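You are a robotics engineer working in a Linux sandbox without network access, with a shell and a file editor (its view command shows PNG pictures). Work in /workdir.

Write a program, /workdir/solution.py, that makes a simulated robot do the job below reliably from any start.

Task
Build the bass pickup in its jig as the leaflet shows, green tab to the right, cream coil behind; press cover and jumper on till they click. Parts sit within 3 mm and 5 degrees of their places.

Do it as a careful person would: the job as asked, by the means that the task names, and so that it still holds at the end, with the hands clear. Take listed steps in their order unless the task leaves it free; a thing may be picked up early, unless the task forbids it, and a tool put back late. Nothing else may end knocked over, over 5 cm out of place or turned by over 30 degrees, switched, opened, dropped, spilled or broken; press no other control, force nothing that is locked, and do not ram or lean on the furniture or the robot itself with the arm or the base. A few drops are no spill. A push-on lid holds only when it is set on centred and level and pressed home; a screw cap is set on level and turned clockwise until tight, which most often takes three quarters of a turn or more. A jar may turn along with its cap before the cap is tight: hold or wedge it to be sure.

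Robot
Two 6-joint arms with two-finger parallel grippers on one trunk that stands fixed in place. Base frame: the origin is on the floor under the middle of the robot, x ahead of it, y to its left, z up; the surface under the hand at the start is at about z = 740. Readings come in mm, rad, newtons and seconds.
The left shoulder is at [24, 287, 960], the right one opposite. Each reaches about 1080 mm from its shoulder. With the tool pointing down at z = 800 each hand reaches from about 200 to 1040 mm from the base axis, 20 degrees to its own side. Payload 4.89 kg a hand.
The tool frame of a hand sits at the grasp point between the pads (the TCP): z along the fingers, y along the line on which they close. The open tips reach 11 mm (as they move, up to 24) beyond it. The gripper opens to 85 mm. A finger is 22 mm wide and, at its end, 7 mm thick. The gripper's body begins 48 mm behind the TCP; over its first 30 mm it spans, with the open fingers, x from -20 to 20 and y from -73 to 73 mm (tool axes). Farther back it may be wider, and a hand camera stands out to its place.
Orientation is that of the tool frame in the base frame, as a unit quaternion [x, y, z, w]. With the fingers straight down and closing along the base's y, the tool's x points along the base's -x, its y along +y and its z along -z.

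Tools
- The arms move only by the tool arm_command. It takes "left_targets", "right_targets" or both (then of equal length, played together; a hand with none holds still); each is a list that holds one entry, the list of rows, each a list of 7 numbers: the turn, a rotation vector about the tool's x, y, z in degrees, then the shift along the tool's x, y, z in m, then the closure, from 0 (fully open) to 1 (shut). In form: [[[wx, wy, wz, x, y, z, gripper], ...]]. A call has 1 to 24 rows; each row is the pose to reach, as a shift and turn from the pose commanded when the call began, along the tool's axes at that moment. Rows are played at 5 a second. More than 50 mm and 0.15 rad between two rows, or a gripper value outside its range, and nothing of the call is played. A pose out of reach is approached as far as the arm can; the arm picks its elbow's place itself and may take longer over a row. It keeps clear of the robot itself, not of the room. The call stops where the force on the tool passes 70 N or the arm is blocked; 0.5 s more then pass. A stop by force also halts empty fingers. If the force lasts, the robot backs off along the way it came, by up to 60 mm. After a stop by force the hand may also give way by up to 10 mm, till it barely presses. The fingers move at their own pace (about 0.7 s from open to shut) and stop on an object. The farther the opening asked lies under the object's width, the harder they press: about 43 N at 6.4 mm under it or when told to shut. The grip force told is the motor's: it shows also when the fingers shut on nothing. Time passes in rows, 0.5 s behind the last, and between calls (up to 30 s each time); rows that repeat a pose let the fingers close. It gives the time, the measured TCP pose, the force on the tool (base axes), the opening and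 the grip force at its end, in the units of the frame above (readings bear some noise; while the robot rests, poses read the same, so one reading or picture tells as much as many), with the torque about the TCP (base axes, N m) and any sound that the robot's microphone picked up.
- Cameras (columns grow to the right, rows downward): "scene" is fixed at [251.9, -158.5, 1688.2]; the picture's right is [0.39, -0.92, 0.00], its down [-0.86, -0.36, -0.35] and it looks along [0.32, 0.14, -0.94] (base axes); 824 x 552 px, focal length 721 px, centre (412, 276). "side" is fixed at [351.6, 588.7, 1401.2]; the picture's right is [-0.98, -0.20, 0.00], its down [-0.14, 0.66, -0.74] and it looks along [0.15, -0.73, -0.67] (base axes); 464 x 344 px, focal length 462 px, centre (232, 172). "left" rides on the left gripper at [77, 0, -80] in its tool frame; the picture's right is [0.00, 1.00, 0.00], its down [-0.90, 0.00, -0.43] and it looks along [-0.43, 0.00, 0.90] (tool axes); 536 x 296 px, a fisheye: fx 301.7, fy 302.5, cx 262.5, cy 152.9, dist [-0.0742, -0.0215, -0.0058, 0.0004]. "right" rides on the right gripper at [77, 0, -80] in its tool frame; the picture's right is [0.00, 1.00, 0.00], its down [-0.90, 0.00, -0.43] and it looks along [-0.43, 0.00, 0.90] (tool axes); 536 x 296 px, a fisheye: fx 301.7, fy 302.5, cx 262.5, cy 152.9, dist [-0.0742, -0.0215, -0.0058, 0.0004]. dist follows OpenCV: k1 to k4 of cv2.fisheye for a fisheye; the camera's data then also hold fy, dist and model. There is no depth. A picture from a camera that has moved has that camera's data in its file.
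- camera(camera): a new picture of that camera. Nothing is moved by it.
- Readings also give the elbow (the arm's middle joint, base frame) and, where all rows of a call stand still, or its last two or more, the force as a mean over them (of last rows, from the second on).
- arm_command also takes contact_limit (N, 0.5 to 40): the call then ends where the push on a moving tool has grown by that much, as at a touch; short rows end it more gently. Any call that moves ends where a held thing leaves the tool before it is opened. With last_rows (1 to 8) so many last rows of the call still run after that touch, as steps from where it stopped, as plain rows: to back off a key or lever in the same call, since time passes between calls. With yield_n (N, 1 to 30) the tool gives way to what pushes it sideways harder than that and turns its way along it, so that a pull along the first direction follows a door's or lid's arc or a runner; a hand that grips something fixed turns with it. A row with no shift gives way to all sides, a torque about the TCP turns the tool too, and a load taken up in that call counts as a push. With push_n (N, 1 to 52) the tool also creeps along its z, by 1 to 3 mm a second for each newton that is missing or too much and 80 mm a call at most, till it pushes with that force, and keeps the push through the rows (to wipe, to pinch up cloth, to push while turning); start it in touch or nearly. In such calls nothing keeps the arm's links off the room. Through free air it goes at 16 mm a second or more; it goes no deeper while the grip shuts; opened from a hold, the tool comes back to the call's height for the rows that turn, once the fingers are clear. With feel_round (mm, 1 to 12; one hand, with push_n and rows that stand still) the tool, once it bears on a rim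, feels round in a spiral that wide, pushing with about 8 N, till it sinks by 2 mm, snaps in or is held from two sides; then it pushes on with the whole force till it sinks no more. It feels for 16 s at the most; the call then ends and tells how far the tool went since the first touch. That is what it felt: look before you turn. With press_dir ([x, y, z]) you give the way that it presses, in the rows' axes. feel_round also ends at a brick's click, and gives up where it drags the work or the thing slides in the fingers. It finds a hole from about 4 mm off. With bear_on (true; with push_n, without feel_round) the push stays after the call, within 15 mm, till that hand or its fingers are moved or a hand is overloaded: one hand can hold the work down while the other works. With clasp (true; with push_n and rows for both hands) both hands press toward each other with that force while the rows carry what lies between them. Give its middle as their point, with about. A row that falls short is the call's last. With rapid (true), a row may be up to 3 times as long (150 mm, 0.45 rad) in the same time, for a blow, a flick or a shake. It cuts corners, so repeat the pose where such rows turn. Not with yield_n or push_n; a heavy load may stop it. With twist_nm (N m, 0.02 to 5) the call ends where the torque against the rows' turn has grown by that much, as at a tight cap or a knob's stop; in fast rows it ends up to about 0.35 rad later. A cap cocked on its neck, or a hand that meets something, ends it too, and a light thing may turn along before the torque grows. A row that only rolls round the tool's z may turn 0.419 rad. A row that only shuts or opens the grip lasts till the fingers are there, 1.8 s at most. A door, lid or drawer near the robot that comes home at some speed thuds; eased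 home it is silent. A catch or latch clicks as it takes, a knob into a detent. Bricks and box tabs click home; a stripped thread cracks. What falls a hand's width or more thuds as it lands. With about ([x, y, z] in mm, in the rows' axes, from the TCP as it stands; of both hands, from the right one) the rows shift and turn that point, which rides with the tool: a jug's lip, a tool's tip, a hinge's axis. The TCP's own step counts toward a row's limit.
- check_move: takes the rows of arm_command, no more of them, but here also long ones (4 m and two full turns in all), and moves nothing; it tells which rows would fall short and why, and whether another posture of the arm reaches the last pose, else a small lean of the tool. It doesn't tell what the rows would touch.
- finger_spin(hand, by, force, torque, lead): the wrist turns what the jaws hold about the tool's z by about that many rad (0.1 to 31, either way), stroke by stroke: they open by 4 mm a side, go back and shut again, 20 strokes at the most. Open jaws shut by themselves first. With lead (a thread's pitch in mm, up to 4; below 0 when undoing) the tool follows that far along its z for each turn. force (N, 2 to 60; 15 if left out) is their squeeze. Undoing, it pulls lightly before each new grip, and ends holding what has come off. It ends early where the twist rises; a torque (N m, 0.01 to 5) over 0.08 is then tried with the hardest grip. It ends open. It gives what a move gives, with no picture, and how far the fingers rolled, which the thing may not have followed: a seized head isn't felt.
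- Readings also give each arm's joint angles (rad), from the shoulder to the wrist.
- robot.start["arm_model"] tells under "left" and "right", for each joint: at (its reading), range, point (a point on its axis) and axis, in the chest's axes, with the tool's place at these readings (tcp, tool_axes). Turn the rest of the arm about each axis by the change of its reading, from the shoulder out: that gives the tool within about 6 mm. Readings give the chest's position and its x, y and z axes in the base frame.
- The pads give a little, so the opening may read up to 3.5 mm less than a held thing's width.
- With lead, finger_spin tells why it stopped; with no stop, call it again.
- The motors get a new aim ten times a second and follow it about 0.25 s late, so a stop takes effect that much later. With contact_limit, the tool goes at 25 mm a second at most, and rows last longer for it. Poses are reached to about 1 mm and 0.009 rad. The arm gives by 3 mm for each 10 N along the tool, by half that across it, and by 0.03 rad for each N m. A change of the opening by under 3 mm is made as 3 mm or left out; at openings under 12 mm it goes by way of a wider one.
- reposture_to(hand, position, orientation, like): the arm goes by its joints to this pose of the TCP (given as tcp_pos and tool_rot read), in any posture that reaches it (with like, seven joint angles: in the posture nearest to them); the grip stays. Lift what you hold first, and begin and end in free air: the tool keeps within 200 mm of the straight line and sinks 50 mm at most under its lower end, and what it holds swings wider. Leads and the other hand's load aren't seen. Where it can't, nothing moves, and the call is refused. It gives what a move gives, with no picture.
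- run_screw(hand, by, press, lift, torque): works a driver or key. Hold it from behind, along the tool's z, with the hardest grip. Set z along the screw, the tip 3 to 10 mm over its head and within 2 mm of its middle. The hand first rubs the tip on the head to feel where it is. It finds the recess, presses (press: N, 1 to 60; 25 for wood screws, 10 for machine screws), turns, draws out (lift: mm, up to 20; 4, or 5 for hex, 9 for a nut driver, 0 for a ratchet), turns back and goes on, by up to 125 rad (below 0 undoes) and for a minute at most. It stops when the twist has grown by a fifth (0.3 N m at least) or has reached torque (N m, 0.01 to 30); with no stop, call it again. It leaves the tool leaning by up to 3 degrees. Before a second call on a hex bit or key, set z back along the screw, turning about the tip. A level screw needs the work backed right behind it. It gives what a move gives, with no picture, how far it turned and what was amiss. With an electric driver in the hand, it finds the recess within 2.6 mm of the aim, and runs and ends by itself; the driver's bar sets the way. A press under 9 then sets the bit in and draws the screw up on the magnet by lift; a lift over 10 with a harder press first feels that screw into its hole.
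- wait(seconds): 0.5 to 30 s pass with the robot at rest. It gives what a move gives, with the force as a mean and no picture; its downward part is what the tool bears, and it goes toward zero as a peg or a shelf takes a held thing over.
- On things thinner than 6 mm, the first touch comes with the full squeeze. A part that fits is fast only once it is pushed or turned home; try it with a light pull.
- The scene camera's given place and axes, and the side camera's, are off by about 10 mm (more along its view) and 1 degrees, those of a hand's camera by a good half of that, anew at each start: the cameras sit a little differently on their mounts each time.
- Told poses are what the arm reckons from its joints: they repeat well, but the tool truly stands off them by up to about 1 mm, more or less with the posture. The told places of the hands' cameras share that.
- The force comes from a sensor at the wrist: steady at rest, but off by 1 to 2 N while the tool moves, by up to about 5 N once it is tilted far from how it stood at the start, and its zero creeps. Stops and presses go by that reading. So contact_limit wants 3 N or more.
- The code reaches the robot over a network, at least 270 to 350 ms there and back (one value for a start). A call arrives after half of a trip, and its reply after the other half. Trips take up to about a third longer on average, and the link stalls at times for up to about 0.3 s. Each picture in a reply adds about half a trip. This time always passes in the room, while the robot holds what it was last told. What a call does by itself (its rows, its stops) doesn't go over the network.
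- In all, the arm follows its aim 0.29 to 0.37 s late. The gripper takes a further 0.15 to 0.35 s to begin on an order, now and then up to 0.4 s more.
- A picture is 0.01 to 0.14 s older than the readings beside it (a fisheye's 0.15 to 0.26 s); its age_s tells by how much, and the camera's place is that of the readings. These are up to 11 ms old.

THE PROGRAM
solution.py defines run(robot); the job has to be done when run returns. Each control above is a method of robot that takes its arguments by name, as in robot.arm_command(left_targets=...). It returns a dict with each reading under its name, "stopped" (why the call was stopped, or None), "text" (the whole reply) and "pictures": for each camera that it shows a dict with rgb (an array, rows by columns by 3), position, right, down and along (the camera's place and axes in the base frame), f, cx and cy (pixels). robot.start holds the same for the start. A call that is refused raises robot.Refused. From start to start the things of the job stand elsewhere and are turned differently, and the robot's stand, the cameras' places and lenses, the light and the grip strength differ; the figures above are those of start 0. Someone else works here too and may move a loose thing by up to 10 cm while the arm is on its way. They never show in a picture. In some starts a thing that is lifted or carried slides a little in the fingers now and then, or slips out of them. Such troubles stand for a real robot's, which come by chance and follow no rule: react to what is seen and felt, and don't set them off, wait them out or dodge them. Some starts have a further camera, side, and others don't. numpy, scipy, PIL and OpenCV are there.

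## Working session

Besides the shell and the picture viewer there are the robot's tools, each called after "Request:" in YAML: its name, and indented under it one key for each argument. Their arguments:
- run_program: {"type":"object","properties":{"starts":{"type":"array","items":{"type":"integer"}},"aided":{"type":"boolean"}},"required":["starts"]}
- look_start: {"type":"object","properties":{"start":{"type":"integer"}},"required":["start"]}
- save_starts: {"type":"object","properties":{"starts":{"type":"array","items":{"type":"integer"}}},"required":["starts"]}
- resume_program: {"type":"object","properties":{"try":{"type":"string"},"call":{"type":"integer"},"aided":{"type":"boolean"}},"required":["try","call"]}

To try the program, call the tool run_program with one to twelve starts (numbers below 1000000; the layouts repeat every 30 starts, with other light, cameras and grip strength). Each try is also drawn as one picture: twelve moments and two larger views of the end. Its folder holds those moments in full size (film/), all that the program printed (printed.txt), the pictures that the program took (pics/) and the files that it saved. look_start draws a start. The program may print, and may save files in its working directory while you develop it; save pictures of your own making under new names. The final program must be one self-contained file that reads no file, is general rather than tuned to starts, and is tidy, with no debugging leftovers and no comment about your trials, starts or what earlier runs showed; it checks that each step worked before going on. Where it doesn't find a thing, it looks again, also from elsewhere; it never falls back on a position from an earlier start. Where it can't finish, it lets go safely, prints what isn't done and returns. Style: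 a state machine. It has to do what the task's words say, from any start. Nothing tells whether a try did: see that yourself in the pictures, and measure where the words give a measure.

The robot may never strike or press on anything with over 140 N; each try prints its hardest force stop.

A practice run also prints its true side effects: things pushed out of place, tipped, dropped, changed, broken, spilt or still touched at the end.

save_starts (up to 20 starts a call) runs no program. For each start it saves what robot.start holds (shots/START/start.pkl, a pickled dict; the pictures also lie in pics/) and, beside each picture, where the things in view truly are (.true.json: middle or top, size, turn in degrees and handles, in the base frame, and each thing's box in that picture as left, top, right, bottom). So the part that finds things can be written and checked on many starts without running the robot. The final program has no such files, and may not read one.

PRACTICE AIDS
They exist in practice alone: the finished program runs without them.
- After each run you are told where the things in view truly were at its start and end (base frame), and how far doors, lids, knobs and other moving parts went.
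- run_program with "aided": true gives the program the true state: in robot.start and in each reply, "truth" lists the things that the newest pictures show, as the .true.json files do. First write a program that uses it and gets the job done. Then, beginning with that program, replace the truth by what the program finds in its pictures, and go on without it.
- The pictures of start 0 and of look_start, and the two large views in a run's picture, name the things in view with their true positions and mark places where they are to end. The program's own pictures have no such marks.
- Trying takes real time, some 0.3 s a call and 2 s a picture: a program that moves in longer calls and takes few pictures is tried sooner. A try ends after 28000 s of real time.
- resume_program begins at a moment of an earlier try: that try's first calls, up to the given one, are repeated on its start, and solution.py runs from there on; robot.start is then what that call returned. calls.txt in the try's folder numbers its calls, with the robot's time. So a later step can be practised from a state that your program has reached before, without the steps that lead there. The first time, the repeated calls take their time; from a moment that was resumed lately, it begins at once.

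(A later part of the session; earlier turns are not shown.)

```bash
cd /workdir && ls && wc -l src/*.py && cat src/80_job.py
```

```text
base.py
cal0.py
cal12r.npy
cal12r2.npy
cal12r3.npy
dat.py
datarun.py
dev.py
drop.py
ed.py
geo.py
jigs.pkl
lib.py
logs.py
mk.sh
mkdrop.sh
mont.py
off.py
old
phys.py
pics
rs.py
runs
sb.py
sh.sh
shots
solution.py
src
src_bak_016
src_bak_019
st.py
start0
stop.py
surveyrun.py
t1.py
t10.py
t11.py
t12.py
t13.py
t14.py
t15.py
t16.py
t17.py
t18.py
t2.py
t20.py
t21.py
t22.py
t23.py
t24.py
t25.py
t26.py
t27.py
t28.py
t3.py
t30.py
t31.py
t32.py
t33.py
t34.py
t35.py
t36.py
t37.py
t38.py
t39.py
t4.py
t40.py
t5.py
t6.py
t7.py
t8.py
t9.py
tl.py
tones.pkl
v
   32 src/00_head.py
  157 src/10_geometry.py
   57 src/20_models.py
  199 src/30_vision.py
  144 src/40_hand.py
   46 src/50_jig.py
  138 src/60_kinds.py
  145 src/70_search.py
  551 src/80_job.py
 1469 total


# ---------------------------------------------------------------- tipping a part, and the jumper's holes

PICK_LEAN = 55.0


def tipping(kind):
    """How a part is tipped onto its +x end: the grip's width, the tool's pose before, and the hold afterward."""
    half_length, width = kind.tipped.top / 2, kind.tipped.grips[0].width
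    half_thickness = kind.tipped.model[0].rings[0][:, 0].max()
    before = pinch(width, half_length - 8.4, 9.7, 180, PICK_LEAN)
    return width, before, inverse(before) @ shift(half_length, 0, half_thickness) @ turn("y", -90)


def face_viewpoint(pose):
    """The tool pose for a close, low look at the lying jumper's +x face."""
    return pose @ raised(viewpoint(np.array([8, 0, 6.0]), 65, 180, PICK_LEAN - 90), 24)


def hole_contrast(view, pose):
    """How much darker the lying jumper's +x face is where its two holes would be."""
    across, up = np.meshgrid(np.arange(-7, 7.01, 0.25), np.arange(2, 10.01, 0.25))
    points = apply(pose, np.dstack([np.full_like(up, 8), across, up]))
    face = np.log(sample(view.rgb[..., 0], view.project(points)) + 12)
    dips = cv2.GaussianBlur(face, (0, 0), 7) - cv2.GaussianBlur(face, (0, 0), 2.5)
    return max(min(dips[row, column - 12], dips[row, column + 12]) for row in range(11, 22) for column in range(25, 32))


def jumper_guesses(pose, askew=False):
    """The ways in which the jumper may rest at that place, beginning with the one that the pose tells."""
    return [Thing(kind, pose @ turn("z", degrees), askew=askew)
            for kind in (JUMPER_ON_SIDE, JUMPER_ON_EDGE) for degrees in (0, 90)]


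# ---------------------------------------------------------------- the job

SPARE_OPENING = 7.0
MOST_SETBACKS = 9           # in any one step of the leaflet
NEIGHBOURS_SPACE = box((-600, -345), (-300, 300), (-15, 84), HIDDEN)


def hand_solids(opening, tool):
    return moved(fingers(opening) + HAND_BODY, tool)


class Job:
    """The state machine. Each state is a method that returns the next state."""

    def __init__(self, robot):
        self.hands = [Hand(robot, side) for side in ("left", "right")]
        self.hand = None                    # the hand at work; the other one rests
        self.steps, self.built = leaflet_steps(), []
        self.bench_height = robot.start["chest position"][2] - 220.0
        self.fixtures, self.loose = [], []
        self.missed, self.blocked = [], []  # things that were not where they seemed; tool poses that met something
        self.part = self.grip = None
        self.hold = self.home = None        # the held part in the tool frame; the tool's pose with the part seated
        self.surveys = self.setbacks = 0

    # ---- what is where

    def assembly(self, steps=None):
        return [solid for step in (self.built if steps is None else steps)
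                for solid in moved(step.kind.model, step.seat)]

    def obstacles(self):
        """All that the hand has to keep off, but for the part in work."""
        things = [thing for thing in self.fixtures + self.loose if thing is not self.part]
        return ([solid for thing in things for solid in thing.solids()]
                + moved(JIG + BOARD + self.assembly() + [NEIGHBOURS_SPACE], self.hand.jig))

    def ground(self):
        """All that a loose part may rest on, but for the assembly."""
        return moved(BENCH + BOARD, self.hand.jig) + [
            solid for thing in self.fixtures if thing.kind is not STANDING_LEAFLET for solid in thing.solids()]

    def doubts(self, thing):
        return sum(miss.kind.ready() is thing.kind.ready() and distance(miss.pose, thing.pose) < 12
                   for miss in self.missed)

    def expect(self, found, trouble):
        """Raises a setback, and remembers the place, if the part in work was not found there."""
        if not found:
            self.missed.append(copy.copy(self.part))
            raise Setback(f"the {self.part.kind.name} {trouble}")

    def find_again(self, guesses, views, reach):
        """Takes the guess that best agrees with the views for the part in work."""
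        found = max((refine(guess, views, self.ground(), reach) for guess in guesses),
                    key=lambda thing: thing.quality)
        self.expect(found.quality > 0.35, "is not at its place")
        self.part.kind, self.part.pose = found.kind, found.pose

    def hand_toward(self, y):
        return self.hands[0 if y > 0 else 1]

    def clear_spot(self, solids):
        """A pose on the bench with room for these solids either way round, best before the jig between the arms."""
        bench, obstacles = self.hand.jig @ shift(z=-BOARD_HEIGHT), self.obstacles()
        solids = solids + moved(solids, turn("z", 180))
        places = sorted(itertools.product(range(-120, 241, 20), range(-115, 21, 15)),
                        key=lambda place: np.hypot(apply(bench, (*place, 0))[1], 2 * (place[1] + 100)))
        best, most = None, -np.inf
        for place in places:
            room = gap(moved(solids, bench @ shift(*place)), obstacles, 6)
            if room > most:
                best, most = bench @ shift(*place), room
            if most >= 6:
                break
        return best

    def plan_grip(self, hand, spare=False, keep_roll=None):
        """Chooses the grip that has the most room around it, and tells that room."""
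        part = self.part
        obstacles = [solid for solid in self.obstacles() if solid.clearance(part.pose[:3, 3]) < 200]
        choices = part.kind.spare_grips() if spare or part.askew else part.kind.grips
        best, room_of_best, most = None, -np.inf, -np.inf
        for degrees, (rank, grip) in itertools.product(np.arange(0, 360, part.kind.period), enumerate(choices)):
            pose = part.pose @ turn("z", degrees)
            tool = pose @ grip.tool
            if hand.can_reach(tool) and not any(distance(tool, b) < 4 and angle(tool, b) < 20 for b in self.blocked):
                room = gap(hand_solids(grip.width + SPARE_OPENING, tool), obstacles, 5)
                roll = hand.roll(tool) - (-90 * hand.sign if keep_roll is None else keep_roll)
                merit = room + 4 * min(room - 1, 0) - 0.1 * rank - abs(roll) / (300 if keep_roll is None else 30)
                if merit > most:
                    best, room_of_best, most = (pose, grip), room, merit
        if best:
            part.pose, self.grip = best
        return room_of_best

    # ---- moving

    def use(self, hand):
        if self.hand not in (None, hand):
            self.travel(self.hand.rest)
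        self.hand = hand

    def travel(self, goal):
        """Goes over all that lies on the bench and short of the leaflet, with a held part level."""
        farthest = self.hand.jig[0, 3] + 45 if self.hand.jig is not None else np.inf
        lean = np.degrees(np.arcsin(self.hold[0, 2])) if self.holding() else 0
        self.hand.travel(goal, self.bench_height + 95, farthest, lean)

    def hover(self):
        """The tool pose over the chosen grip."""
        tool = self.part.pose @ self.grip.tool
        return raised(tool, max(30, self.bench_height + 72 - tool[2, 3]))

    def holding(self):
        return self.hold is not None and self.hand.opening > 5

    def lost_over_seat(self):
        """Whether the part has left the fingers so near its seat that it may have dropped onto it."""
        return (self.hold is not None and not self.holding() and self.home is not None
                and np.hypot(*difference(self.home, self.hand.pose)[:2]) < 6)

    def close_on(self, width, tool):
        """Comes down along the fingers onto the tool pose, and grips."""
        hand = self.hand
        hand.go(tool @ shift(z=-20), tool, pace=4, contact_limit=6)
        if distance(hand.pose, tool) > 2.5:
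            self.blocked.append(tool)
            raise Setback(f"the fingers met something on their way to the {self.part.kind.name}")
        hand.set_opening(0)
        gripped = -5 < hand.opening - width < 2.5
        if not gripped:
            hand.set_opening(width + SPARE_OPENING)
        self.expect(gripped, "is not between the fingers")

    def let_go(self, lift):
        hand = self.hand
        hand.set_opening(hand.opening + 6)
        self.hold = None
        hand.withdraw(lift)

    def put_down(self, needs=()):
        """Sets the held part on a clear spot, which also has room for what it needs there."""
        hand, part = self.hand, self.part
        spot = self.clear_spot([*part.kind.model, *hand_solids(hand.opening + 6, inverse(self.hold)), *needs])
        pose = min((spot, spot @ turn("z", 180)), key=lambda pose: abs(hand.roll(pose @ inverse(self.hold))))
        tool = pose @ inverse(self.hold)
        self.travel(raised(tool, 20))
        require(self.holding(), f"the {part.kind.name} slipped out")
        hand.go(raised(tool, -2), pace=2, contact_limit=4)
        self.let_go(30)
        part.pose, part.askew = pose, False

    def detour(self, reason):
        """Counts a way round as a setback, so that the job can't go in circles."""
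        self.setbacks += 1
        require(self.setbacks < MOST_SETBACKS, reason)

    # ---- states: getting ready

    def start(self):
        for self.hand in reversed(self.hands):
            self.hand.reach(self.hand.rest)
        return self.calibrate

    def calibrate(self):
        """Measures a camera's place on its hand by the empty jig, and the jig's height by touch."""
        self.use(next(hand for hand in self.hands if hand.jig is None))
        hand, height = self.hand, self.bench_height + BOARD_HEIGHT
        hand.aim_opening(FULL_OPENING)
        for place in ((620, 30), (520, 30), (620, 170), (620, -110), (720, 30)):
            self.travel(viewpoint(np.array([*place, height]), 330))
            if spotted := spot_jig(hand.look(), height):
                break
        require(spotted, "the jig is not in view")
        views = []
        for yaw, offset, span in ((90, 20, 190), (90, -10, 270), (0, -30, 200), (0, 30, 190), (-90, 20, 190),
                                  (-90, -10, 270)):
            yaw = yaw * hand.sign + self.setbacks % 3 * 7
            self.travel(viewpoint(spotted[0][:3, 3] + rot("z", yaw) @ (offset, 0, 0), span, yaw))
            views.append(hand.look())
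        hand.mount, jig = calibrate(views, height, 3)
        hand.aim_opening(17)
        touch = frame(jig[:3, 3]) @ pinch(17, 0, 0, -90 * hand.sign)
        hand.reach(raised(touch, 12))
        require(not hand.go(raised(touch, -8), pace=1.5, contact_limit=4), "the jig's board was not felt")
        height = hand.pose[2, 3] - tip_length(hand.opening)
        hand.reach(raised(touch, 30))
        require(abs(height - jig[2, 3]) < 6, "something lies on the jig")
        hand.mount, hand.jig = calibrate(views, height, 0.02)
        self.bench_height = height - BOARD_HEIGHT
        return self.calibrate if any(hand.jig is None for hand in self.hands) else self.survey

    def survey(self):
        """Looks over the whole bench, each time from other places, and lists what lies there."""
        views, aside = [], ((0, 0), (30, 30), (-30, -20))[self.surveys % 3]
        for hand in sorted(self.hands, key=lambda other: other is not self.hand):
            self.use(hand)
            hand.aim_opening(FULL_OPENING)
            for x, y in ((75, 0), (225, 0), (225, -100), (75, -100), (75, -200), (225, -200)):
                self.travel(viewpoint(apply(hand.jig, (aside[0] - x * hand.sign, aside[1] + y, 256)), 0, 0, 5))
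                views.append(hand.look())
        self.surveys += 1
        jig = self.hand.jig
        self.fixtures = self.fixtures or find_fixtures(views, jig)
        hidden = [solid for thing in self.fixtures if thing.kind is STANDING_LEAFLET for solid in thing.solids()]
        hidden += moved(JIG, jig)
        wanted = [step.kind for step in self.steps]
        bench = BenchMap(views, jig, hidden + moved(self.assembly(), jig))
        self.loose = find_parts(bench, wanted, self.ground(), self.doubts)
        trusted = [thing.kind.ready() for thing in self.loose if thing.quality > 0.2 and not self.doubts(thing)]
        if self.built and wanted and trusted.count(wanted[0]) < wanted.count(wanted[0]):
            # The part for this step may have dropped onto the assembly.
            alike = self.assembly([step for step in self.built if step.kind is wanted[0]])
            bench = BenchMap(views, jig, hidden + moved(alike, jig))
            self.loose += find_parts(bench, wanted[:1], moved(LEDGES, jig), self.doubts, askew=True)
        return self.choose

    # ---- states: fetching a part

    def choose(self):
        """Picks the next step's part and the hand for it. Where it is hemmed in, it or a neighbour is moved first."""
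        if not self.steps:
            return self.finish
        kind = self.steps[0].kind
        parts = [thing for thing in self.loose if thing.kind.ready() is kind]
        require(parts, f"no {kind.name} is in view")
        parts.sort(key=lambda thing: (self.doubts(thing), not thing.askew, thing.kind is not kind,
                                      self.hand_toward(thing.pose[1, 3]) is not self.hand))
        neighbours = [thing for thing in self.loose
                      if thing not in parts and gap(thing.solids(), parts[0].solids(), 25) < 25]
        for things, spare, least_room in ((parts, False, 2), (parts, False, 0.5), (parts, True, 1),
                                          (neighbours, True, 1)):
            for side, self.part in itertools.product((1, -1), things):
                hand = self.hand_toward(side * self.part.pose[1, 3])
                if self.plan_grip(hand, spare) > least_room:
                    self.use(hand)
                    return self.approach
        self.part = parts[0]
        self.use(self.hand_toward(self.part.pose[1, 3]))
        if self.part.askew or self.setbacks > MOST_SETBACKS // 2:
            require(self.plan_grip(self.hand, True) > -1.5, f"there is no room to grip the {kind.name}")
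            return self.approach
        return self.drag

    def approach(self):
        """Finds the part anew from over its grip and from aside of that."""
        hand, part, obstacles, hover = self.hand, self.part, self.obstacles(), self.hover()
        hand.aim_opening(self.grip.width + 14)
        self.travel(max((raised(hover, 35) @ shift(*way) for way in ((-50, 0), (-20, 45), (-20, -45), (20, 0))),
                        key=lambda pose: gap(hand_solids(self.grip.width + 14, pose), obstacles, 10)))
        views = [hand.look()]
        hand.reach(hover)
        views.append(hand.look())
        any_way_up = part.kind in (JUMPER_ON_SIDE, JUMPER_ON_EDGE)
        self.find_again(jumper_guesses(part.pose, part.askew) if any_way_up else [part], views, 9)
        if self.plan_grip(hand, not self.grip.fits, hand.roll(hover)) > (-0.5 if self.grip.fits else -2):
            return self.grasp
        self.detour(f"there is no room to grip the {part.kind.name}")
        return self.choose

    def grasp(self):
        hand, tool, hover = self.hand, self.part.pose @ self.grip.tool, self.hover()
        hand.aim_opening(self.grip.width + SPARE_OPENING)
        if angle(hover, hand.aim) > 25:
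            self.travel(hover)
        hand.reach(hover)
        self.close_on(self.grip.width, tool)
        x, _, z = difference(hand.pose, tool)[:3]
        self.hold = shift(x, 0, z) @ inverse(self.grip.tool)
        if not self.grip.fits:
            return self.move_aside
        if self.part.kind.toppled:
            return self.topple
        return self.lay_down if self.part.kind.tipped else self.line_up

    def move_aside(self):
        self.put_down()
        self.detour(f"the {self.steps[0].kind.name} can't be gripped as it is to be fitted")
        return self.choose

    def drag(self):
        """Draws a part that is hemmed in into the open, with the shut finger tips pressed on its top."""
        hand, part = self.hand, self.part
        obstacles = [solid for solid in self.obstacles() if solid.rings[1][0, 2] > part.pose[2, 3] + 2]

        def merit(way):
            gaps = [gap(moved(part.solids(), shift(*way * k / 5)), obstacles, 20) for k in range(6)]
            x, y = difference(hand.jig, shift(*way) @ part.pose)[:2]
            off_the_bench = max(0, abs(x) - 230, -190 - y)
            return gaps[-1] + 10 * min(0, min(gaps) - min(gaps[0], 2)) - np.linalg.norm(way) / 30 - off_the_bench

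        way = max((rot("z", degrees) @ part.pose[:3, 0] * length
                   for degrees in range(0, 360, 30) for length in (25, 55, 100)), key=merit)
        tool = max((part.pose @ turn("z", degrees) @ shift(y=aside) @ pinch(0, 0, part.kind.top)
                    for degrees in range(0, 360, 90) for aside in (0, -3, 3)),
                   key=lambda pose: (hand.can_reach(pose), gap(hand_solids(0, pose), obstacles, 4)))
        hand.aim_opening(0)
        self.travel(raised(tool, 25))
        self.expect(not hand.go(raised(tool, -3), pace=2, contact_limit=5), "is not at its place")
        hand.go(shift(*way) @ hand.aim, pace=8, push_n=8)
        hand.aim = hand.pose
        hand.withdraw(30)
        self.detour(f"there is no room to grip the {part.kind.name}")
        return self.survey

    # ---- states: turning a part right way up

    def topple(self):
        """Sets a bar that stands on its side down past its balance, so that it falls flat."""
        thickness, height = self.grip.width, self.part.kind.toppled.grips[0].width
        lean = np.degrees(np.arctan2(thickness, height)) + 10
        self.hold = self.hold @ shift(y=thickness / 2) @ turn("x", lean) @ shift(y=height / 2)
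        self.part.kind = self.part.kind.toppled
        return self.move_aside

    def lay_down(self):
        """Lays the part on a clear spot, pointing to the left or the right."""
        part = self.part
        width, before, hold = tipping(part.kind)
        self.put_down([solid for tool in (before, inverse(hold), part.kind.tipped.grips[0].tool)
                       for solid in hand_solids(width + SPARE_OPENING, tool)])
        if part.pose[1, 0] * (part.pose[1, 3] + 40 * self.hand.sign) < 0:
            part.pose = part.pose @ turn("z", 180)
        return self.tip if part.kind is POLE_ON_SIDE else self.examine

    def examine(self):
        """Looks at the jumper's ends, to see how it rests and which end has the holes."""
        hand, part, ends = self.hand, self.part, []
        hand.aim_opening(FULL_OPENING)
        for laid in (part.pose, part.pose @ turn("z", 180)):
            self.travel(face_viewpoint(laid))
            view = hand.look()
            self.find_again(jumper_guesses(laid), [view], 16)
            if angle(laid, part.pose) > 45:
                self.detour("the jumper lies crosswise")
                require(self.plan_grip(hand) > -0.5, "there is no room to grip the jumper")
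                return self.grasp
            if part.kind is JUMPER_ON_EDGE:
                self.detour("the jumper rests on a narrow face")
                return self.tip
            ends.append((hole_contrast(view, part.pose), part.pose))
            if ends[-1][0] > 0.1:
                break
        part.pose = max(ends, key=lambda end: end[0])[1]
        return self.tip

    def tip(self):
        """Grips the part with the hand leaning one way, and leans it the other way to set the part on its end.

        The fingers first point to their arm's own side, which keeps the wrist high and over the bench.
        """
        self.use(self.hand_toward(self.part.pose[1, 0]))
        hand, part = self.hand, self.part
        width, before, hold = tipping(part.kind)
        hand.aim_opening(width + 14)
        self.travel(raised(part.pose @ before, 30))
        part.pose, match = fit(part.kind.model, part.pose, [hand.look()], (4, 4, 0.1, 0.02, 0.02, 8), 12)
        self.expect(match > 0.3, "is not at its place")
        hand.reach(part.pose @ before @ shift(z=-30))
        self.close_on(width, part.pose @ before)
        self.hold, part.kind = hold, part.kind.tipped
        tool = part.pose @ inverse(hold)
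        hand.reach(raised(hand.aim, 25), raised(tool, 25), raised(tool, 10))
        require(self.holding(), f"the {part.kind.name} slipped out")
        hand.go(raised(tool, -3), pace=1.5, contact_limit=4)
        self.let_go(35)
        return self.choose

    # ---- states: fitting a part

    def check_hold(self, view):
        """Measures how the part sits in the fingers."""
        kind, guess = self.part.kind, view.tool @ self.hold
        require(self.holding(), f"the {kind.name} slipped out")
        spin = 0.01 if kind.period == ROUND else 0.5
        pose, match = fit(kind.model, guess, [view], (2, 0.4, 0.2, 0.3, 0.2, spin), 8)
        if kind is STANDING_POLE and match < 0.55:
            return  # a pole's bright top does not stand out against every ground
        require(match > 0.35 and distance(guess, pose) < 2.5, f"the {kind.name} has slid in the fingers")
        self.hold = inverse(view.tool) @ pose

    def measure_stack(self, view, guides):
        """The plate's pose as these fitted parts show it, or the jig's while it is empty."""
        jig = self.hand.jig
        hidden = moved(self.part.kind.model, view.tool @ self.hold, HIDDEN)
        hidden += moved(self.assembly([step for step in self.built if step not in guides]), jig)
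        if guides:
            hidden += moved(JIG, jig)
        pose, match = fit(self.assembly(guides) or JIG, jig, [view], (0.6, 0.6, 0.1, 0.02, 0.02, 0.4), 4, hidden)
        return pose if match > 0.3 else jig

    def push_till_click(self, height):
        """Presses harder and harder while the hand's height over its goal shows the part to be on its catch."""
        for force in (15, 25, 35, 45, 52):
            if not self.hand.clicked and abs(height()) < 2.5:
                self.hand.push(force)

    def line_up(self):
        """Carries the part over its seat, and finds by sight the tool pose at which it is home."""
        hand, step = self.hand, self.steps[0]
        around = moved(self.assembly() + JIG, hand.jig)

        def merit(seat):
            tool = raised(hand.jig @ seat @ inverse(self.hold), step.release)
            return gap(hand_solids(self.grip.width + 6, tool), around, 1.5), -abs(hand.roll(tool))

        seat = max([step.seat] + [step.seat @ turn("z", 180)] * (step.kind.period < 360), key=merit)
        self.home, hand.clicked = hand.jig @ seat @ inverse(self.hold), False
        self.travel(raised(self.home, step.entry + 20))
        self.check_hold(hand.look())
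        hand.reach(raised(hand.jig @ seat @ inverse(self.hold), step.entry + 6))
        view = hand.look()
        self.check_hold(view)
        self.home = self.measure_stack(view, [step.guide] if step.guide else self.built) @ seat @ inverse(self.hold)
        return self.insert

    def insert(self):
        """Lowers the part; where it catches on an edge, feels round for the way in."""
        hand, step = self.hand, self.steps[0]

        def height():
            return hand.pose[2, 3] - self.home[2, 3]

        hand.reach(raised(self.home, step.entry + 4))
        hand.reach(raised(self.home, step.entry + 2))
        hand.go(raised(self.home, step.release or -1.5), pace=2, contact_limit=8)
        for radius in (2, 4):
            if height() > step.release + step.play and self.holding() and not hand.clicked:
                hand.push(10, feel_round=radius)
        if step.kind is STANDING_JUMPER:
            self.push_till_click(height)    # in the grip, which keeps it from turning on its pins
        guided = height() < max(step.release + step.play, step.entry - 5)
        require(guided or hand.clicked, f"the {step.kind.name} does not go onto its seat")
        self.let_go(22)
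        return self.press

    def press(self):
        """Presses the part home with the finger tips, and feels that it is at its height."""
        hand, step = self.hand, self.steps[0]
        tool = min((hand.jig @ step.seat @ turn("z", degrees) @ step.press.tool for degrees in (0, 180)),
                   key=lambda pose: angle(pose, hand.aim))

        def height():
            return hand.pose[2, 3] - tool[2, 3]

        hand.set_opening(step.press.width)
        hand.reach(raised(tool, hand.aim[2, 3] - tool[2, 3]))
        hand.go(raised(tool, -4), pace=2, contact_limit=5)
        if 1.5 < height() < step.entry - 4:
            hand.push(10)
        if step.clicks:
            self.push_till_click(height)
        reached = height()
        hand.withdraw(22)
        require(reached > -2.5, f"the {step.kind.name} is not on its seat")
        if reached > 1.5 or step.clicks and not hand.clicked:
            self.home = raised(self.home, max(reached - 3, step.release))
            return self.take_back
        self.built.append(self.steps.pop(0))
        self.loose.remove(self.part)
        self.setbacks, self.blocked, self.home = 0, [], None
        return self.choose

    def take_back(self):
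        """Grips a part that has not gone home again, so that it can be fitted anew."""
        hand = self.hand
        hand.set_opening(self.grip.width + SPARE_OPENING)
        hand.reach(raised(self.home, hand.aim[2, 3] - self.home[2, 3]))
        self.close_on(self.grip.width, self.home)
        self.hold = inverse(self.grip.tool)
        raise Setback(f"the {self.part.kind.name} does not go home")

    # ---- states: the end, and setbacks

    def finish(self):
        self.use(None)
        print("The pickup is built.")

    def recover(self):
        """Gets the hand free and clear; a part that it still holds is set down."""
        self.hand.withdraw(30)
        if self.lost_over_seat():
            self.hold = None
            return self.press
        if set_down := self.holding():
            self.put_down()
            if self.part.kind is STANDING_JUMPER:
                self.part.kind = JUMPER_ON_EDGE
        self.hold = None
        if self.setbacks >= MOST_SETBACKS:
            return self.give_up
        if set_down:
            return self.choose
        return self.survey if all(hand.jig is not None for hand in self.hands) else self.calibrate

    def give_up(self):
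        """Lowers what the hand holds till it rests on something, lets go and tells what is left."""
        print("Not done:", ", ".join(step.kind.name for step in self.steps) or "taking the hands away")
        with contextlib.suppress(Setback, self.hand.robot.Refused):
            if self.holding():
                self.hand.go(raised(self.hand.aim, self.bench_height - self.hand.aim[2, 3]), pace=4, contact_limit=4)
                self.let_go(30)
            self.use(None)


def run(robot):
    job = Job(robot)
    state = job.start
    while state:
        try:
            state = state()
        except (Setback, robot.Refused) as trouble:
            print("Setback:", trouble)
            job.setbacks += 1
            state = job.recover if job.setbacks <= MOST_SETBACKS else job.give_up
```

```bash
cd /workdir && cat src/00_head.py src/40_hand.py
```

```text
"""Builds the bass pickup in its jig: plate, magnet, black and cream coil, eight pole pieces, cover and jumper.

The hand cameras are first measured against the empty jig, and then survey the bench. Each part is found by laying
its model on the colour edges in the pictures, gripped where there is room, stood up if it lies on its side, lined
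up over its seat by sight, lowered by feel, and pressed home with the finger tips, which also feel its height.
After a setback the hand gets clear, sets down what it holds, and the bench is surveyed anew.

Lengths are in mm and angles in degrees; a pose is a 4 by 4 matrix.
"""
import contextlib
import copy
import itertools
import re
from dataclasses import dataclass

import cv2
import numpy as np
from scipy.optimize import least_squares
from scipy.spatial import ConvexHull
from scipy.spatial.transform import Rotation

CORNERS = ((1, 1), (-1, 1), (-1, -1), (1, -1))
ANY, WOOD, RED, GREEN, BRASS, BLACK, GREY, STEEL, CREAM, COPPER, SLATE, WHITE, HOLE, HIDDEN = range(14)


class Setback(Exception):
    """A step has not worked as it should."""


def require(condition, trouble):
    if not condition:
        raise Setback(trouble)


# ---------------------------------------------------------------- the hands

FULL_OPENING, FINGER_HALF_WIDTH = 85.0, 11.0
FINGERS_DOWN = np.diag([-1.0, 1.0, -1.0])
CAMERA_PLACE, CAMERA_SIGHT = np.array([77.0, 0.0, -80.0]), unit(np.array([-0.43, 0.0, 0.9]))
HAND_BODY = [box((-38, 38), (-45, 45), (-142, -78), HIDDEN), cylinder(0, 0, 110, -300, -142, HIDDEN),
             box((38, 104), (-22, 22), (-128, -70), HIDDEN)]


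def tip_length(opening):
    """How far the finger tips reach beyond the TCP."""
    return np.interp(opening, (0, 12, 21, 34.5, 51, 68.4, 85), (23.8, 24.2, 24.0, 23.2, 20.8, 16.8, 11.0))


def fingers(opening):
    """The fingers in the tool frame."""
    tip, inner = tip_length(opening), opening / 2
    return [box((-half, half), (s * (inner + near), s * (inner + far)), (tip - top, tip - foot), HIDDEN)
            for s in (-1, 1) for half, near, far, foot, top in
            ((FINGER_HALF_WIDTH, 0, 7.3, 0, 38), (8, 7, 16, 10, 42), (19, 0, 31, 42, 102))]


def pinch(opening, x, height, yaw=0.0, lean=0.0):
    """The tool pose that has the middle of the finger tips at that place.

    At yaw 0 the fingers close along y and the camera is toward -x; a lean above 0 lifts the camera.
    """
    axes = rot("z", yaw) @ rot("y", lean) @ FINGERS_DOWN
    return frame(np.array([x, 0, height]) - axes[:, 2] * tip_length(opening), axes)


def viewpoint(target, span, yaw=0.0, lean=0.0):
    """The tool pose from which the camera looks at the target over that span; straight down at lean 25."""
    axes = rot("z", yaw) @ rot("y", lean) @ FINGERS_DOWN
    return frame(target - axes @ (CAMERA_PLACE + span * CAMERA_SIGHT), axes)


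def between(a, b, share):
    return a @ nudge(difference(a, b) * share)


class Hand:
    """One arm with its gripper and camera. Poses are kept in the base frame."""

    def __init__(self, robot, side):
        self.robot, self.side = robot, side
        self.sign = 1 if side == "left" else -1
        self.mount, self.jig = np.zeros(6), None
        self.closure, self.clicked = 0.0, False
        self._read(robot.start)
        self.aim = self.pose
        self.told_cameras = [difference(self.pose, View(robot.start["pictures"][side]).told)]
        arm = robot.start["arm_model"][side]
        chest = frame(robot.start["chest position"], np.transpose(robot.start["chest axes"]))
        self.shoulder = apply(chest, arm["point"][0])
        self.wrist_offset = np.subtract(arm["tcp"], arm["point"][0]) @ arm["axis"][1]
        self.rest = frame(self.shoulder + (320, 80 * self.sign, 60), FINGERS_DOWN)

    def _read(self, reply):
        def reading(name):
            return np.array(reply[f"{self.side}_{name}"], float)
        self.reply = reply
        self.pose = frame(reading("tcp_pos"), Rotation.from_quat(reading("tool_rot")).as_matrix())
        self.force, self.opening = reading("ft_force"), float(reading("gripper_width"))

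    def _play(self, poses, **options):
        """Plays one row for each pose; tells whether the call ran to its end."""
        steps = [difference(self.aim, pose) for pose in poses]
        rows = [[float(value) for value in (*step[3:], *step[:3] / 1000, self.closure)] for step in steps]
        self._read(self.robot.arm_command(**{self.side + "_targets": [rows]}, **options))
        slack = 1.0 + 0.3 * np.linalg.norm(self.force)
        followed = distance(poses[-1], self.pose) < slack and angle(poses[-1], self.pose) < slack
        self.aim = between(poses[-1], self.pose, 0.4) if followed and not self.reply["stopped"] else self.pose
        self.clicked |= bool(re.search(r"^heard:.*(snap|click)", self.reply["text"], re.MULTILINE))
        return not self.reply["stopped"]

    def go(self, *goals, pace=40.0, hold=0, **options):
        """Moves in straight lines through the goals; tells whether nothing stopped it."""
        poses, last = [], self.aim
        for goal in goals:
            count = int(np.ceil(max(distance(last, goal) / pace, angle(last, goal) / 8) - 0.001))
            poses += [between(last, goal, (k + 1) / count) for k in range(count)]
            last = goal
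        poses += [last] * hold
        return all(self._play(poses[k:k + 24], **options) for k in range(0, len(poses), 24))

    def reach(self, *goals, **options):
        """Moves through free air to the last goal."""
        arrived = self.go(*goals, hold=1, **options)
        require(arrived and distance(self.pose, goals[-1]) < 6 and angle(self.pose, goals[-1]) < 4,
                f"the {self.side} hand did not get where it was sent ({self.reply['stopped'] or 'out of reach'})")

    def aim_opening(self, opening):
        """Has the fingers go to this opening during the next move."""
        self.closure = float(np.clip(1 - opening / FULL_OPENING, 0, 1))

    def set_opening(self, opening):
        self.aim_opening(opening)
        self.go(hold=5)

    def push(self, force, rows=6, **options):
        """Presses along the fingers."""
        self.go(hold=rows, push_n=force, **options)
        self.aim = self.pose

    def withdraw(self, length):
        """Backs away along the fingers, also where they rub on something as they leave."""
        goal = self.aim @ shift(z=-length)
        if not self.go(goal, pace=15):
            self.reach(goal, pace=15)

    def look(self):
        view = View(self.robot.camera(camera=self.side)["pictures"][self.side], self.mount)
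        self.told_cameras.append(difference(self.pose, view.told))
        view.tool = view.told @ inverse(nudge(np.median(self.told_cameras, axis=0)))
        view.fingers = moved(fingers(self.opening), view.tool)
        return view

    def bearing(self, position):
        """The heading of the arm's plane with the tool at that position."""
        x, y = position[:2] - self.shoulder[:2]
        return np.degrees(np.arctan2(y, x) - np.arcsin(np.clip(self.wrist_offset / np.hypot(x, y), -1, 1)))

    def roll(self, pose):
        """How far the wrist is rolled from the middle of its range."""
        return wrap(np.degrees(np.arctan2(-pose[0, 1], pose[1, 1])) - self.bearing(pose[:3, 3]))

    def can_reach(self, pose):
        return abs(self.roll(pose)) < 160 and 300 < np.linalg.norm(pose[:2, 3] - self.shoulder[:2]) < 880

    def travel(self, goal, height, farthest, lean):
        """Goes up, across at that height at least and down; it crosses and turns no farther ahead than that."""
        height = max(height, self.aim[2, 3], goal[2, 3])
        above = [raised(pose, height - pose[2, 3]) for pose in (self.aim, goal)]
        if angle(*above) < 25 and distance(*above) < 90:
            self.reach(*above, goal)
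            return
        start, end = (shift(x=min(0, farthest - pose[0, 3])) @ pose for pose in above)
        middle = (start[:3, 3] + end[:3, 3]) / 2
        yaw = self.bearing(middle) + (self.roll(start) + self.roll(end)) / 2
        midway = frame(middle, rot("z", yaw) @ rot("y", lean) @ FINGERS_DOWN)
        self.reach(above[0], start, midway, end, above[1], goal)
```

```bash
cd /workdir && cat src/60_kinds.py && cat dev.py t16.py rs.py && ls runs/029_start73 && sed -n '405,440p' runs/029_start73/calls.txt | cut -c1-260
```

```text
# ---------------------------------------------------------------- the things to find and the steps

@dataclass
class Mark:
    """A patch of one colour as seen from above, weighed by itself and against the band around it."""
    colour: int
    half_size: tuple
    middle: tuple = (0, 0)
    radius: float = 0.0
    weight: float = 1.0
    contrast: float = 1.0


@dataclass(eq=False)
class Grip:
    """The width between the pads and the tool's pose on the part."""
    width: float
    tool: np.ndarray
    fits: bool = True       # whether the part can be fitted with it, or only be moved to a better place

    def spare(self, lean):
        """The same grip with the hand leaning; the finger tips' lower corner keeps its height."""
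        to_tips = shift(z=tip_length(self.width))
        tips = raised(self.tool @ to_tips @ turn("y", lean), FINGER_HALF_WIDTH * abs(np.sin(np.radians(lean))))
        return Grip(self.width, tips @ inverse(to_tips), False)


@dataclass(eq=False)
class Kind:
    """One kind of thing as it rests on the bench. It looks the same after a turn by its period."""
    name: str
    model: list
    top: float
    marks: list
    grips: list = ()
    period: float = 180.0
    may_tilt: bool = False
    tipped: "Kind" = None   # what it becomes when it is tipped onto its +x end
    toppled: "Kind" = None  # what it becomes when it falls over sideways

    def ready(self):
        """The kind that it is when it stands as it is to be fitted."""
        return self.tipped.ready() if self.tipped else self.toppled or self

    def spare_grips(self):
        return [grip.spare(lean) for lean in (0, 15, -15, 30, -30) for grip in self.grips]


@dataclass(eq=False)
class Thing:
    kind: Kind
    pose: np.ndarray
    quality: float = 0.0
    askew: bool = False     # it lies on the assembly, at any tilt

    def solids(self):
        return moved(self.kind.model, self.pose)

    def overlaps(self, other):
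        """Whether the middle of either lies within the outline of the other, seen from above."""
        return any(a.kind.model[0].clearance(np.r_[difference(a.pose, b.pose)[:2], a.kind.model[0].middle[2]]) < 3
                   for a, b in ((self, other), (other, self)))


ALONG_A_BAR = (0, -7, 7, -14, 14, -21, 21)
ROUND = 15.0


def grips(width, height, offsets, yaw=0.0):
    return [Grip(width, turn("z", yaw) @ pinch(width, offset, height)) for offset in offsets]


def on_its_side(kind, mark):
    """That kind of bar standing on a long narrow face, as it may after a fall."""
    height, thickness = kind.grips[0].width, kind.top
    return Kind(f"{kind.name} on its side", moved(kind.model, shift(0, thickness / 2, height / 2) @ turn("x", 90)),
                height - 1, [mark], grips(thickness, 0.67 * height, ALONG_A_BAR), toppled=kind)


BASE_PLATE = Kind(
    "base plate", PLATE, 5,
    [Mark(GREEN, (10, 11), (60, 0), weight=0.4, contrast=0.15), Mark(BRASS, (34, 22), weight=0.2, contrast=0)]
    + [Mark(BLACK, (5, 21), (42 * s, 0), weight=0.2, contrast=0.1) for s in (-1, 1)],
    grips(25, 9.5, [PIN_X]) + grips(25, 9.5, [PIN_X], 180), period=360, may_tilt=True)
BAR_MAGNET = Kind("bar magnet", MAGNET, 5, [Mark(GREY, (42, 6))], grips(12, 0.5, ALONG_A_BAR))
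BLACK_COIL = Kind("black coil", coil(BLACK), 12, [Mark(BLACK, (46, 10.5), radius=6)], grips(21, 4, ALONG_A_BAR))
CREAM_COIL = Kind("cream coil", coil(CREAM), 12, [Mark(CREAM, (46, 10.5), radius=6)], grips(21, 6, ALONG_A_BAR))
STANDING_POLE = Kind("pole piece", POLE, 22, [Mark(STEEL, (4.2, 4.2), radius=4.2)],
                     grips(9, 12.5, (0, -4, 4)) + grips(9, 16, (0, -4, 4)), period=ROUND)
PICKUP_COVER = Kind("cover", COVER, 20, [Mark(BLACK, (50, 25), radius=3)],
                    grips(50, 6, ALONG_A_BAR + (-30, 30)) + grips(50, 12, ALONG_A_BAR + (-30, 30)))
STANDING_JUMPER = Kind("jumper", JUMPER, 16, [], grips(15, 6, [-4]))
POLE_ON_SIDE = Kind("lying pole piece", LYING_POLE, 7, [Mark(STEEL, (11, 3))],
                    grips(9, 1, (0, -6, 6)) + grips(22, 1, (0, -5, 5), 90), tipped=STANDING_POLE)
JUMPER_ON_SIDE = Kind("lying jumper", LYING_JUMPER, 12, [Mark(RED, (8, 7.5))],
                      grips(15, 3, (0, -4, 4, -8, 8)) + grips(16, 3, (0, -4, 4, -8, 8), 90), tipped=STANDING_JUMPER)
# A jumper on any of its four narrow faces; from above they look alike.
JUMPER_ON_EDGE = Kind("jumper on edge", JUMPER, 16, [], JUMPER_ON_SIDE.grips, tipped=JUMPER_ON_SIDE)
SOUGHT_KINDS = (BASE_PLATE, BAR_MAGNET, BLACK_COIL, CREAM_COIL, STANDING_POLE, POLE_ON_SIDE, PICKUP_COVER,
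                JUMPER_ON_SIDE, on_its_side(BAR_MAGNET, Mark(GREY, (42, 2.5))),
                *(on_its_side(kind, Mark(COPPER, (42, 4.5), weight=2)) for kind in (BLACK_COIL, CREAM_COIL)))

STANDING_LEAFLET = Kind(
    "leaflet", LEAFLET, 2,
    [Mark(WHITE, (208, 3), (0, 4), weight=0.35, contrast=0), Mark(WOOD, (208, 4), (0, -5), weight=0.35, contrast=0)]
    + [Mark(colour, (5, 3), (x * s, 4), weight=0.075, contrast=0)
       for colour, x in ((WHITE, 204), (WOOD, 217)) for s in (-1, 1)])
POLE_RACK = Kind("rack", RACK, 11, [Mark(WOOD, (4.5, 4.5), (x, 0), 4.5, -1 / 8, -1 / 8) for x in range(-147, 148, 42)])
PARTS_TRAY = Kind("tray", TRAY, 4, [Mark(SLATE, (46, 55), weight=2), Mark(WOOD, (46, 55), weight=-0.5, contrast=0)])


@dataclass(eq=False)
class Step:
    """One part of the leaflet. Heights count from the part's seat."""
    kind: Kind
    seat: np.ndarray
    entry: float            # where the part begins to go into or onto its guide
    release: float          # where the fingers let go of it
    press: Grip             # where the finger tips then bear on it
    play: float = 1.3       # how far short of the release it may come to a stop
    clicks: bool = False
    guide: "Step" = None


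def leaflet_steps():
    def on_top(height, opening=0, x=0):
        return Grip(opening, pinch(opening, x, height))

    coils = [Step(kind, shift(0, y, COIL_SEAT), 17, release, on_top(COIL_HEIGHT))
             for kind, y, release in ((BLACK_COIL, -ROW_Y, 0), (CREAM_COIL, ROW_Y, 7))]
    poles = [Step(STANDING_POLE, shift(x, row.seat[1, 3], PLATE_TOP), 17, 5.5, on_top(POLE_LENGTH), guide=row)
             for row in coils for x in POLE_XS]
    return [Step(BASE_PLATE, np.eye(4), 5.5, 0, on_top(PLATE_TOP), 1.8),
            Step(BAR_MAGNET, shift(z=PLATE_TOP), 5, 0, on_top(5)), *coils, *poles,
            Step(PICKUP_COVER, shift(z=PLATE_TOP), 22, 0, on_top(20, 36), 3, clicks=True),
            Step(STANDING_JUMPER, shift(60, 0, PLATE_TOP), 8, 0, on_top(16, x=-4), 3, clicks=True)]
import pickle,os,base64
np.set_printoptions(suppress=True,precision=2,linewidth=170)
def P(T): return np.r_[T[:3,3],heading(T),tilt(T)]
LOG=[]; STATES=[]
RESUME=None
#RESUME#
_look=Hand.look
def look(self):
    import sys
    v=_look(self); got=self.robot.last
    p=dict(got['pictures'][self.side]); p['rgb']=cv2.imencode('.png',p['rgb'])[1]
    f=sys._getframe(1); tags=[]
    while f and len(tags)<3: tags.append(f.f_code.co_name); f=f.f_back
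    j=JOB[0]
    LOG.append(dict(tags=tags,side=self.side,pic=p,tool=v.tool,opening=self.opening,mount=self.mount,jig=self.jig,truth=got.get('truth'),
        kind=j.part and j.part.kind.name,pose=j.part and j.part.pose,hold=j.hold,built=len(j.built)))
    print('   look',len(LOG)-1)
    return v
Hand.look=look
JOB=[]
import sys
_fit=fit
def fit(model,guess,views,spreads,reach=8,others=()):
    r=_fit(model,guess,views,spreads,reach,others); who=sys._getframe(1).f_code.co_name
    if who in('check_hold','measure_stack','tip'): print(who[-5:],difference(guess,r[0]),r[1])
    return r
_refine=refine
def refine(thing,views,ground,reach):
    r=_refine(thing,views,ground,reach)
    if reach>6: print('refine',r.kind.name,difference(thing.pose,r.pose),r.quality)
    return r
_hc=hole_contrast
def hole_contrast(v,p):
    r=_hc(v,p); print('holes',r); return r
_play=Hand._play
def play(self,poses,**o):
    r=_play(self,poses,**o); j=JOB[0]; f=sys._getframe(1); names=[]
    while f and len(names)<6: names.append(f.f_code.co_name); f=f.f_back
    if o and j.steps:
        st=j.steps[0]
        if 'insert' in names: print('felt' if 'push_n' in o else 'down',self.pose[2,3]-j.home[2,3]-st.release,difference(j.home,self.pose),self.force,self.reply['stopped'])
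        elif 'press' in names: print('push' if 'push_n' in o else 'touch',o.get('push_n',''),self.pose[2,3]-(self.jig@st.seat@st.press.tool)[2,3],self.force,self.clicked)
    return r
Hand._play=play
_so=Hand.set_opening
def so(self,o):
    _so(self,o)
    if o==0 and sys._getframe(1).f_code.co_name=='close_on': print('grip',self.opening)
Hand.set_opening=so
_det=Job.detour
def det(self,reason): print('Detour',reason); _det(self,reason)
Job.detour=det
_fp=find_parts
def find_parts(*a,**k):
    r=_fp(*a,**k); print('found',', '.join(f"{t.kind.name[:5]}{'|'*bool(t.kind.toppled)} {t.quality:.2f}"+(f' {P(inverse(a[0].bench)@t.pose)}' if k else '') for t in r)); return r
class Counting:
    def __init__(s,robot): s.r=robot; s.n=0; s.start=robot.start; s.Refused=robot.Refused; s.last=robot.start
    def __getattr__(s,name):
        def call(**k):
            s.n+=1; s.last=getattr(s.r,name)(**k)
            for l in s.last['text'].split('\n'):
                if 'sound' in l.lower() or 'heard' in l.lower(): print('   ~',l)
            return s.last
        return call
KINDS={k.name:k for k in [*globals().values(),*SOUGHT_KINDS] if isinstance(k,Kind)}
def snap(j):
    th=lambda t:(t.kind.name,t.pose,t.quality)
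    return dict(hands=[{k:v for k,v in h.__dict__.items() if k not in('robot','reply')} for h in j.hands],hand=j.hand and j.hands.index(j.hand),
      built=len(j.built),bench=j.bench_height,fixtures=[th(t) for t in j.fixtures],loose=[th(t) for t in j.loose],
      part=j.loose.index(j.part) if j.part in j.loose else None,grip=j.grip and (j.grip.width,j.grip.tool,j.grip.fits),hold=j.hold,home=j.home,surveys=j.surveys)
def restore(robot,d):
    r=Counting(robot)
    hs=[]
    for x in d['hands']:
        h=Hand.__new__(Hand); h.__dict__.update(x); h.robot=r; h.reply=robot.start; hs.append(h)
    g=globals(); H=g['Hand']; it=iter(hs); g['Hand']=lambda *a: next(it)
    r.start=dict(robot.start); r.start.setdefault('chest position',[0,0,960])
    j=_Job(r); g['Hand']=H
    th=lambda t:Thing(KINDS[t[0]],t[1],t[2])
    j.hand=None if d['hand'] is None else j.hands[d['hand']]; j.built,j.steps=j.steps[:d['built']],j.steps[d['built']:]
    j.bench_height=d['bench']; j.fixtures=[th(t) for t in d['fixtures']]; j.loose=[th(t) for t in d['loose']]
    j.part=None if d['part'] is None else j.loose[d['part']]; j.grip=d['grip'] and Grip(*d['grip']); j.hold=d['hold']; j.home=d['home']; j.surveys=d['surveys']
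    r.n=d['calls']
    return j
_Job=Job
STATE_NAMES='start calibrate survey choose approach grasp move_aside drag topple lay_down examine tip line_up insert press take_back inspect finish recover give_up'.split()
def _wrap(name):
    f=getattr(_Job,name)
    def g(self):
        r=self.hands[0].robot
        print('--',name,self.part and self.part.kind.name,self.hand and self.hand.side,'call',r.n,'t',int(r.last.get('clock',0)))
        STATES.append(dict(snap(self),state=name,calls=r.n))
        return f(self)
    setattr(_Job,name,g)
for _n in STATE_NAMES:
    if hasattr(_Job,_n): _wrap(_n)
def Job(robot):
    if RESUME:
        d=pickle.loads(base64.b64decode(RESUME)); j=restore(robot,d); j.start=getattr(j,d['state'])
    else: j=_Job(Counting(robot))
    JOB.append(j); return j
_run=run
def run(robot):
    import builtins,io,traceback
    out=io.StringIO(); pr=builtins.print
    def p(*a): pr(*[f'{x:.2f}' if isinstance(x,(float,np.floating)) else x for x in a],file=out)
    globals()['print']=p
    try: _run(robot)
    except Exception: out.write(traceback.format_exc())
    finally:
        pickle.dump(LOG,open('log.pkl','wb')); pickle.dump(STATES,open('states.pkl','wb')); open('dev.txt','w').write(out.getvalue())
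        pr('\n'.join([l[:110] for l in out.getvalue().split('\n') if l.startswith(('Setback','Detour','The ','Not ','Trace')) or 'Error' in l][-8:]))
from logs import *
L=loadlog(sys.argv[1]); prev={}
for i,o in enumerate(L):
    for t in o['truth'] or []:
        if t['name']==sys.argv[2]:
            r=(tuple(t['centre']),t['yaw'],t['tilt'])
            if r!=prev: print(i,o['tags'][:2],o['kind'],r,P(o['tool']))
            prev=r
import sys,pickle,base64,os
os.system('sh mk.sh')
S=pickle.load(open(sys.argv[1]+'/states.pkl','rb'))
d=[x for x in S if x['calls']==int(sys.argv[2]) and (len(sys.argv)<4 or x['state']==sys.argv[3])][0]
s=open('solution.py').read().replace('#RESUME#','RESUME=%r'%base64.b64encode(pickle.dumps(d)))
open('solution.py','w').write(s); print(d['state'],d['calls'])
calls.txt
dev.txt
film
film.png
log.pkl
pics
printed.txt
solution.py
states.pkl
405 860.6 s camera
406 862.4 s arm_command
407 862.8 s camera
408 865.2 s arm_command
409 868.4 s arm_command
410 870.8 s arm_command
411 873.5 s arm_command
412 873.9 s camera
413 875.5 s arm_command
414 875.9 s camera
415 877.6 s arm_command
416 879.0 s arm_command
417 881.2 s arm_command
418 883.4 s arm_command
419 885.7 s arm_command
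420 887.9 s arm_command
421 891.1 s arm_command
422 892.5 s arm_command
423 894.9 s arm_command
424 896.4 s arm_command
425 897.6 s arm_command
426 899.0 s arm_command
427 900.5 s arm_command
428 904.7 s arm_command
429 905.0 s camera
430 907.7 s arm_command
431 908.0 s camera
432 910.7 s arm_command
433 911.2 s camera
434 913.7 s arm_command
435 914.0 s camera
436 916.4 s arm_command
437 916.8 s camera
438 919.2 s arm_command
439 919.6 s camera
440 923.6 s arm_command
```

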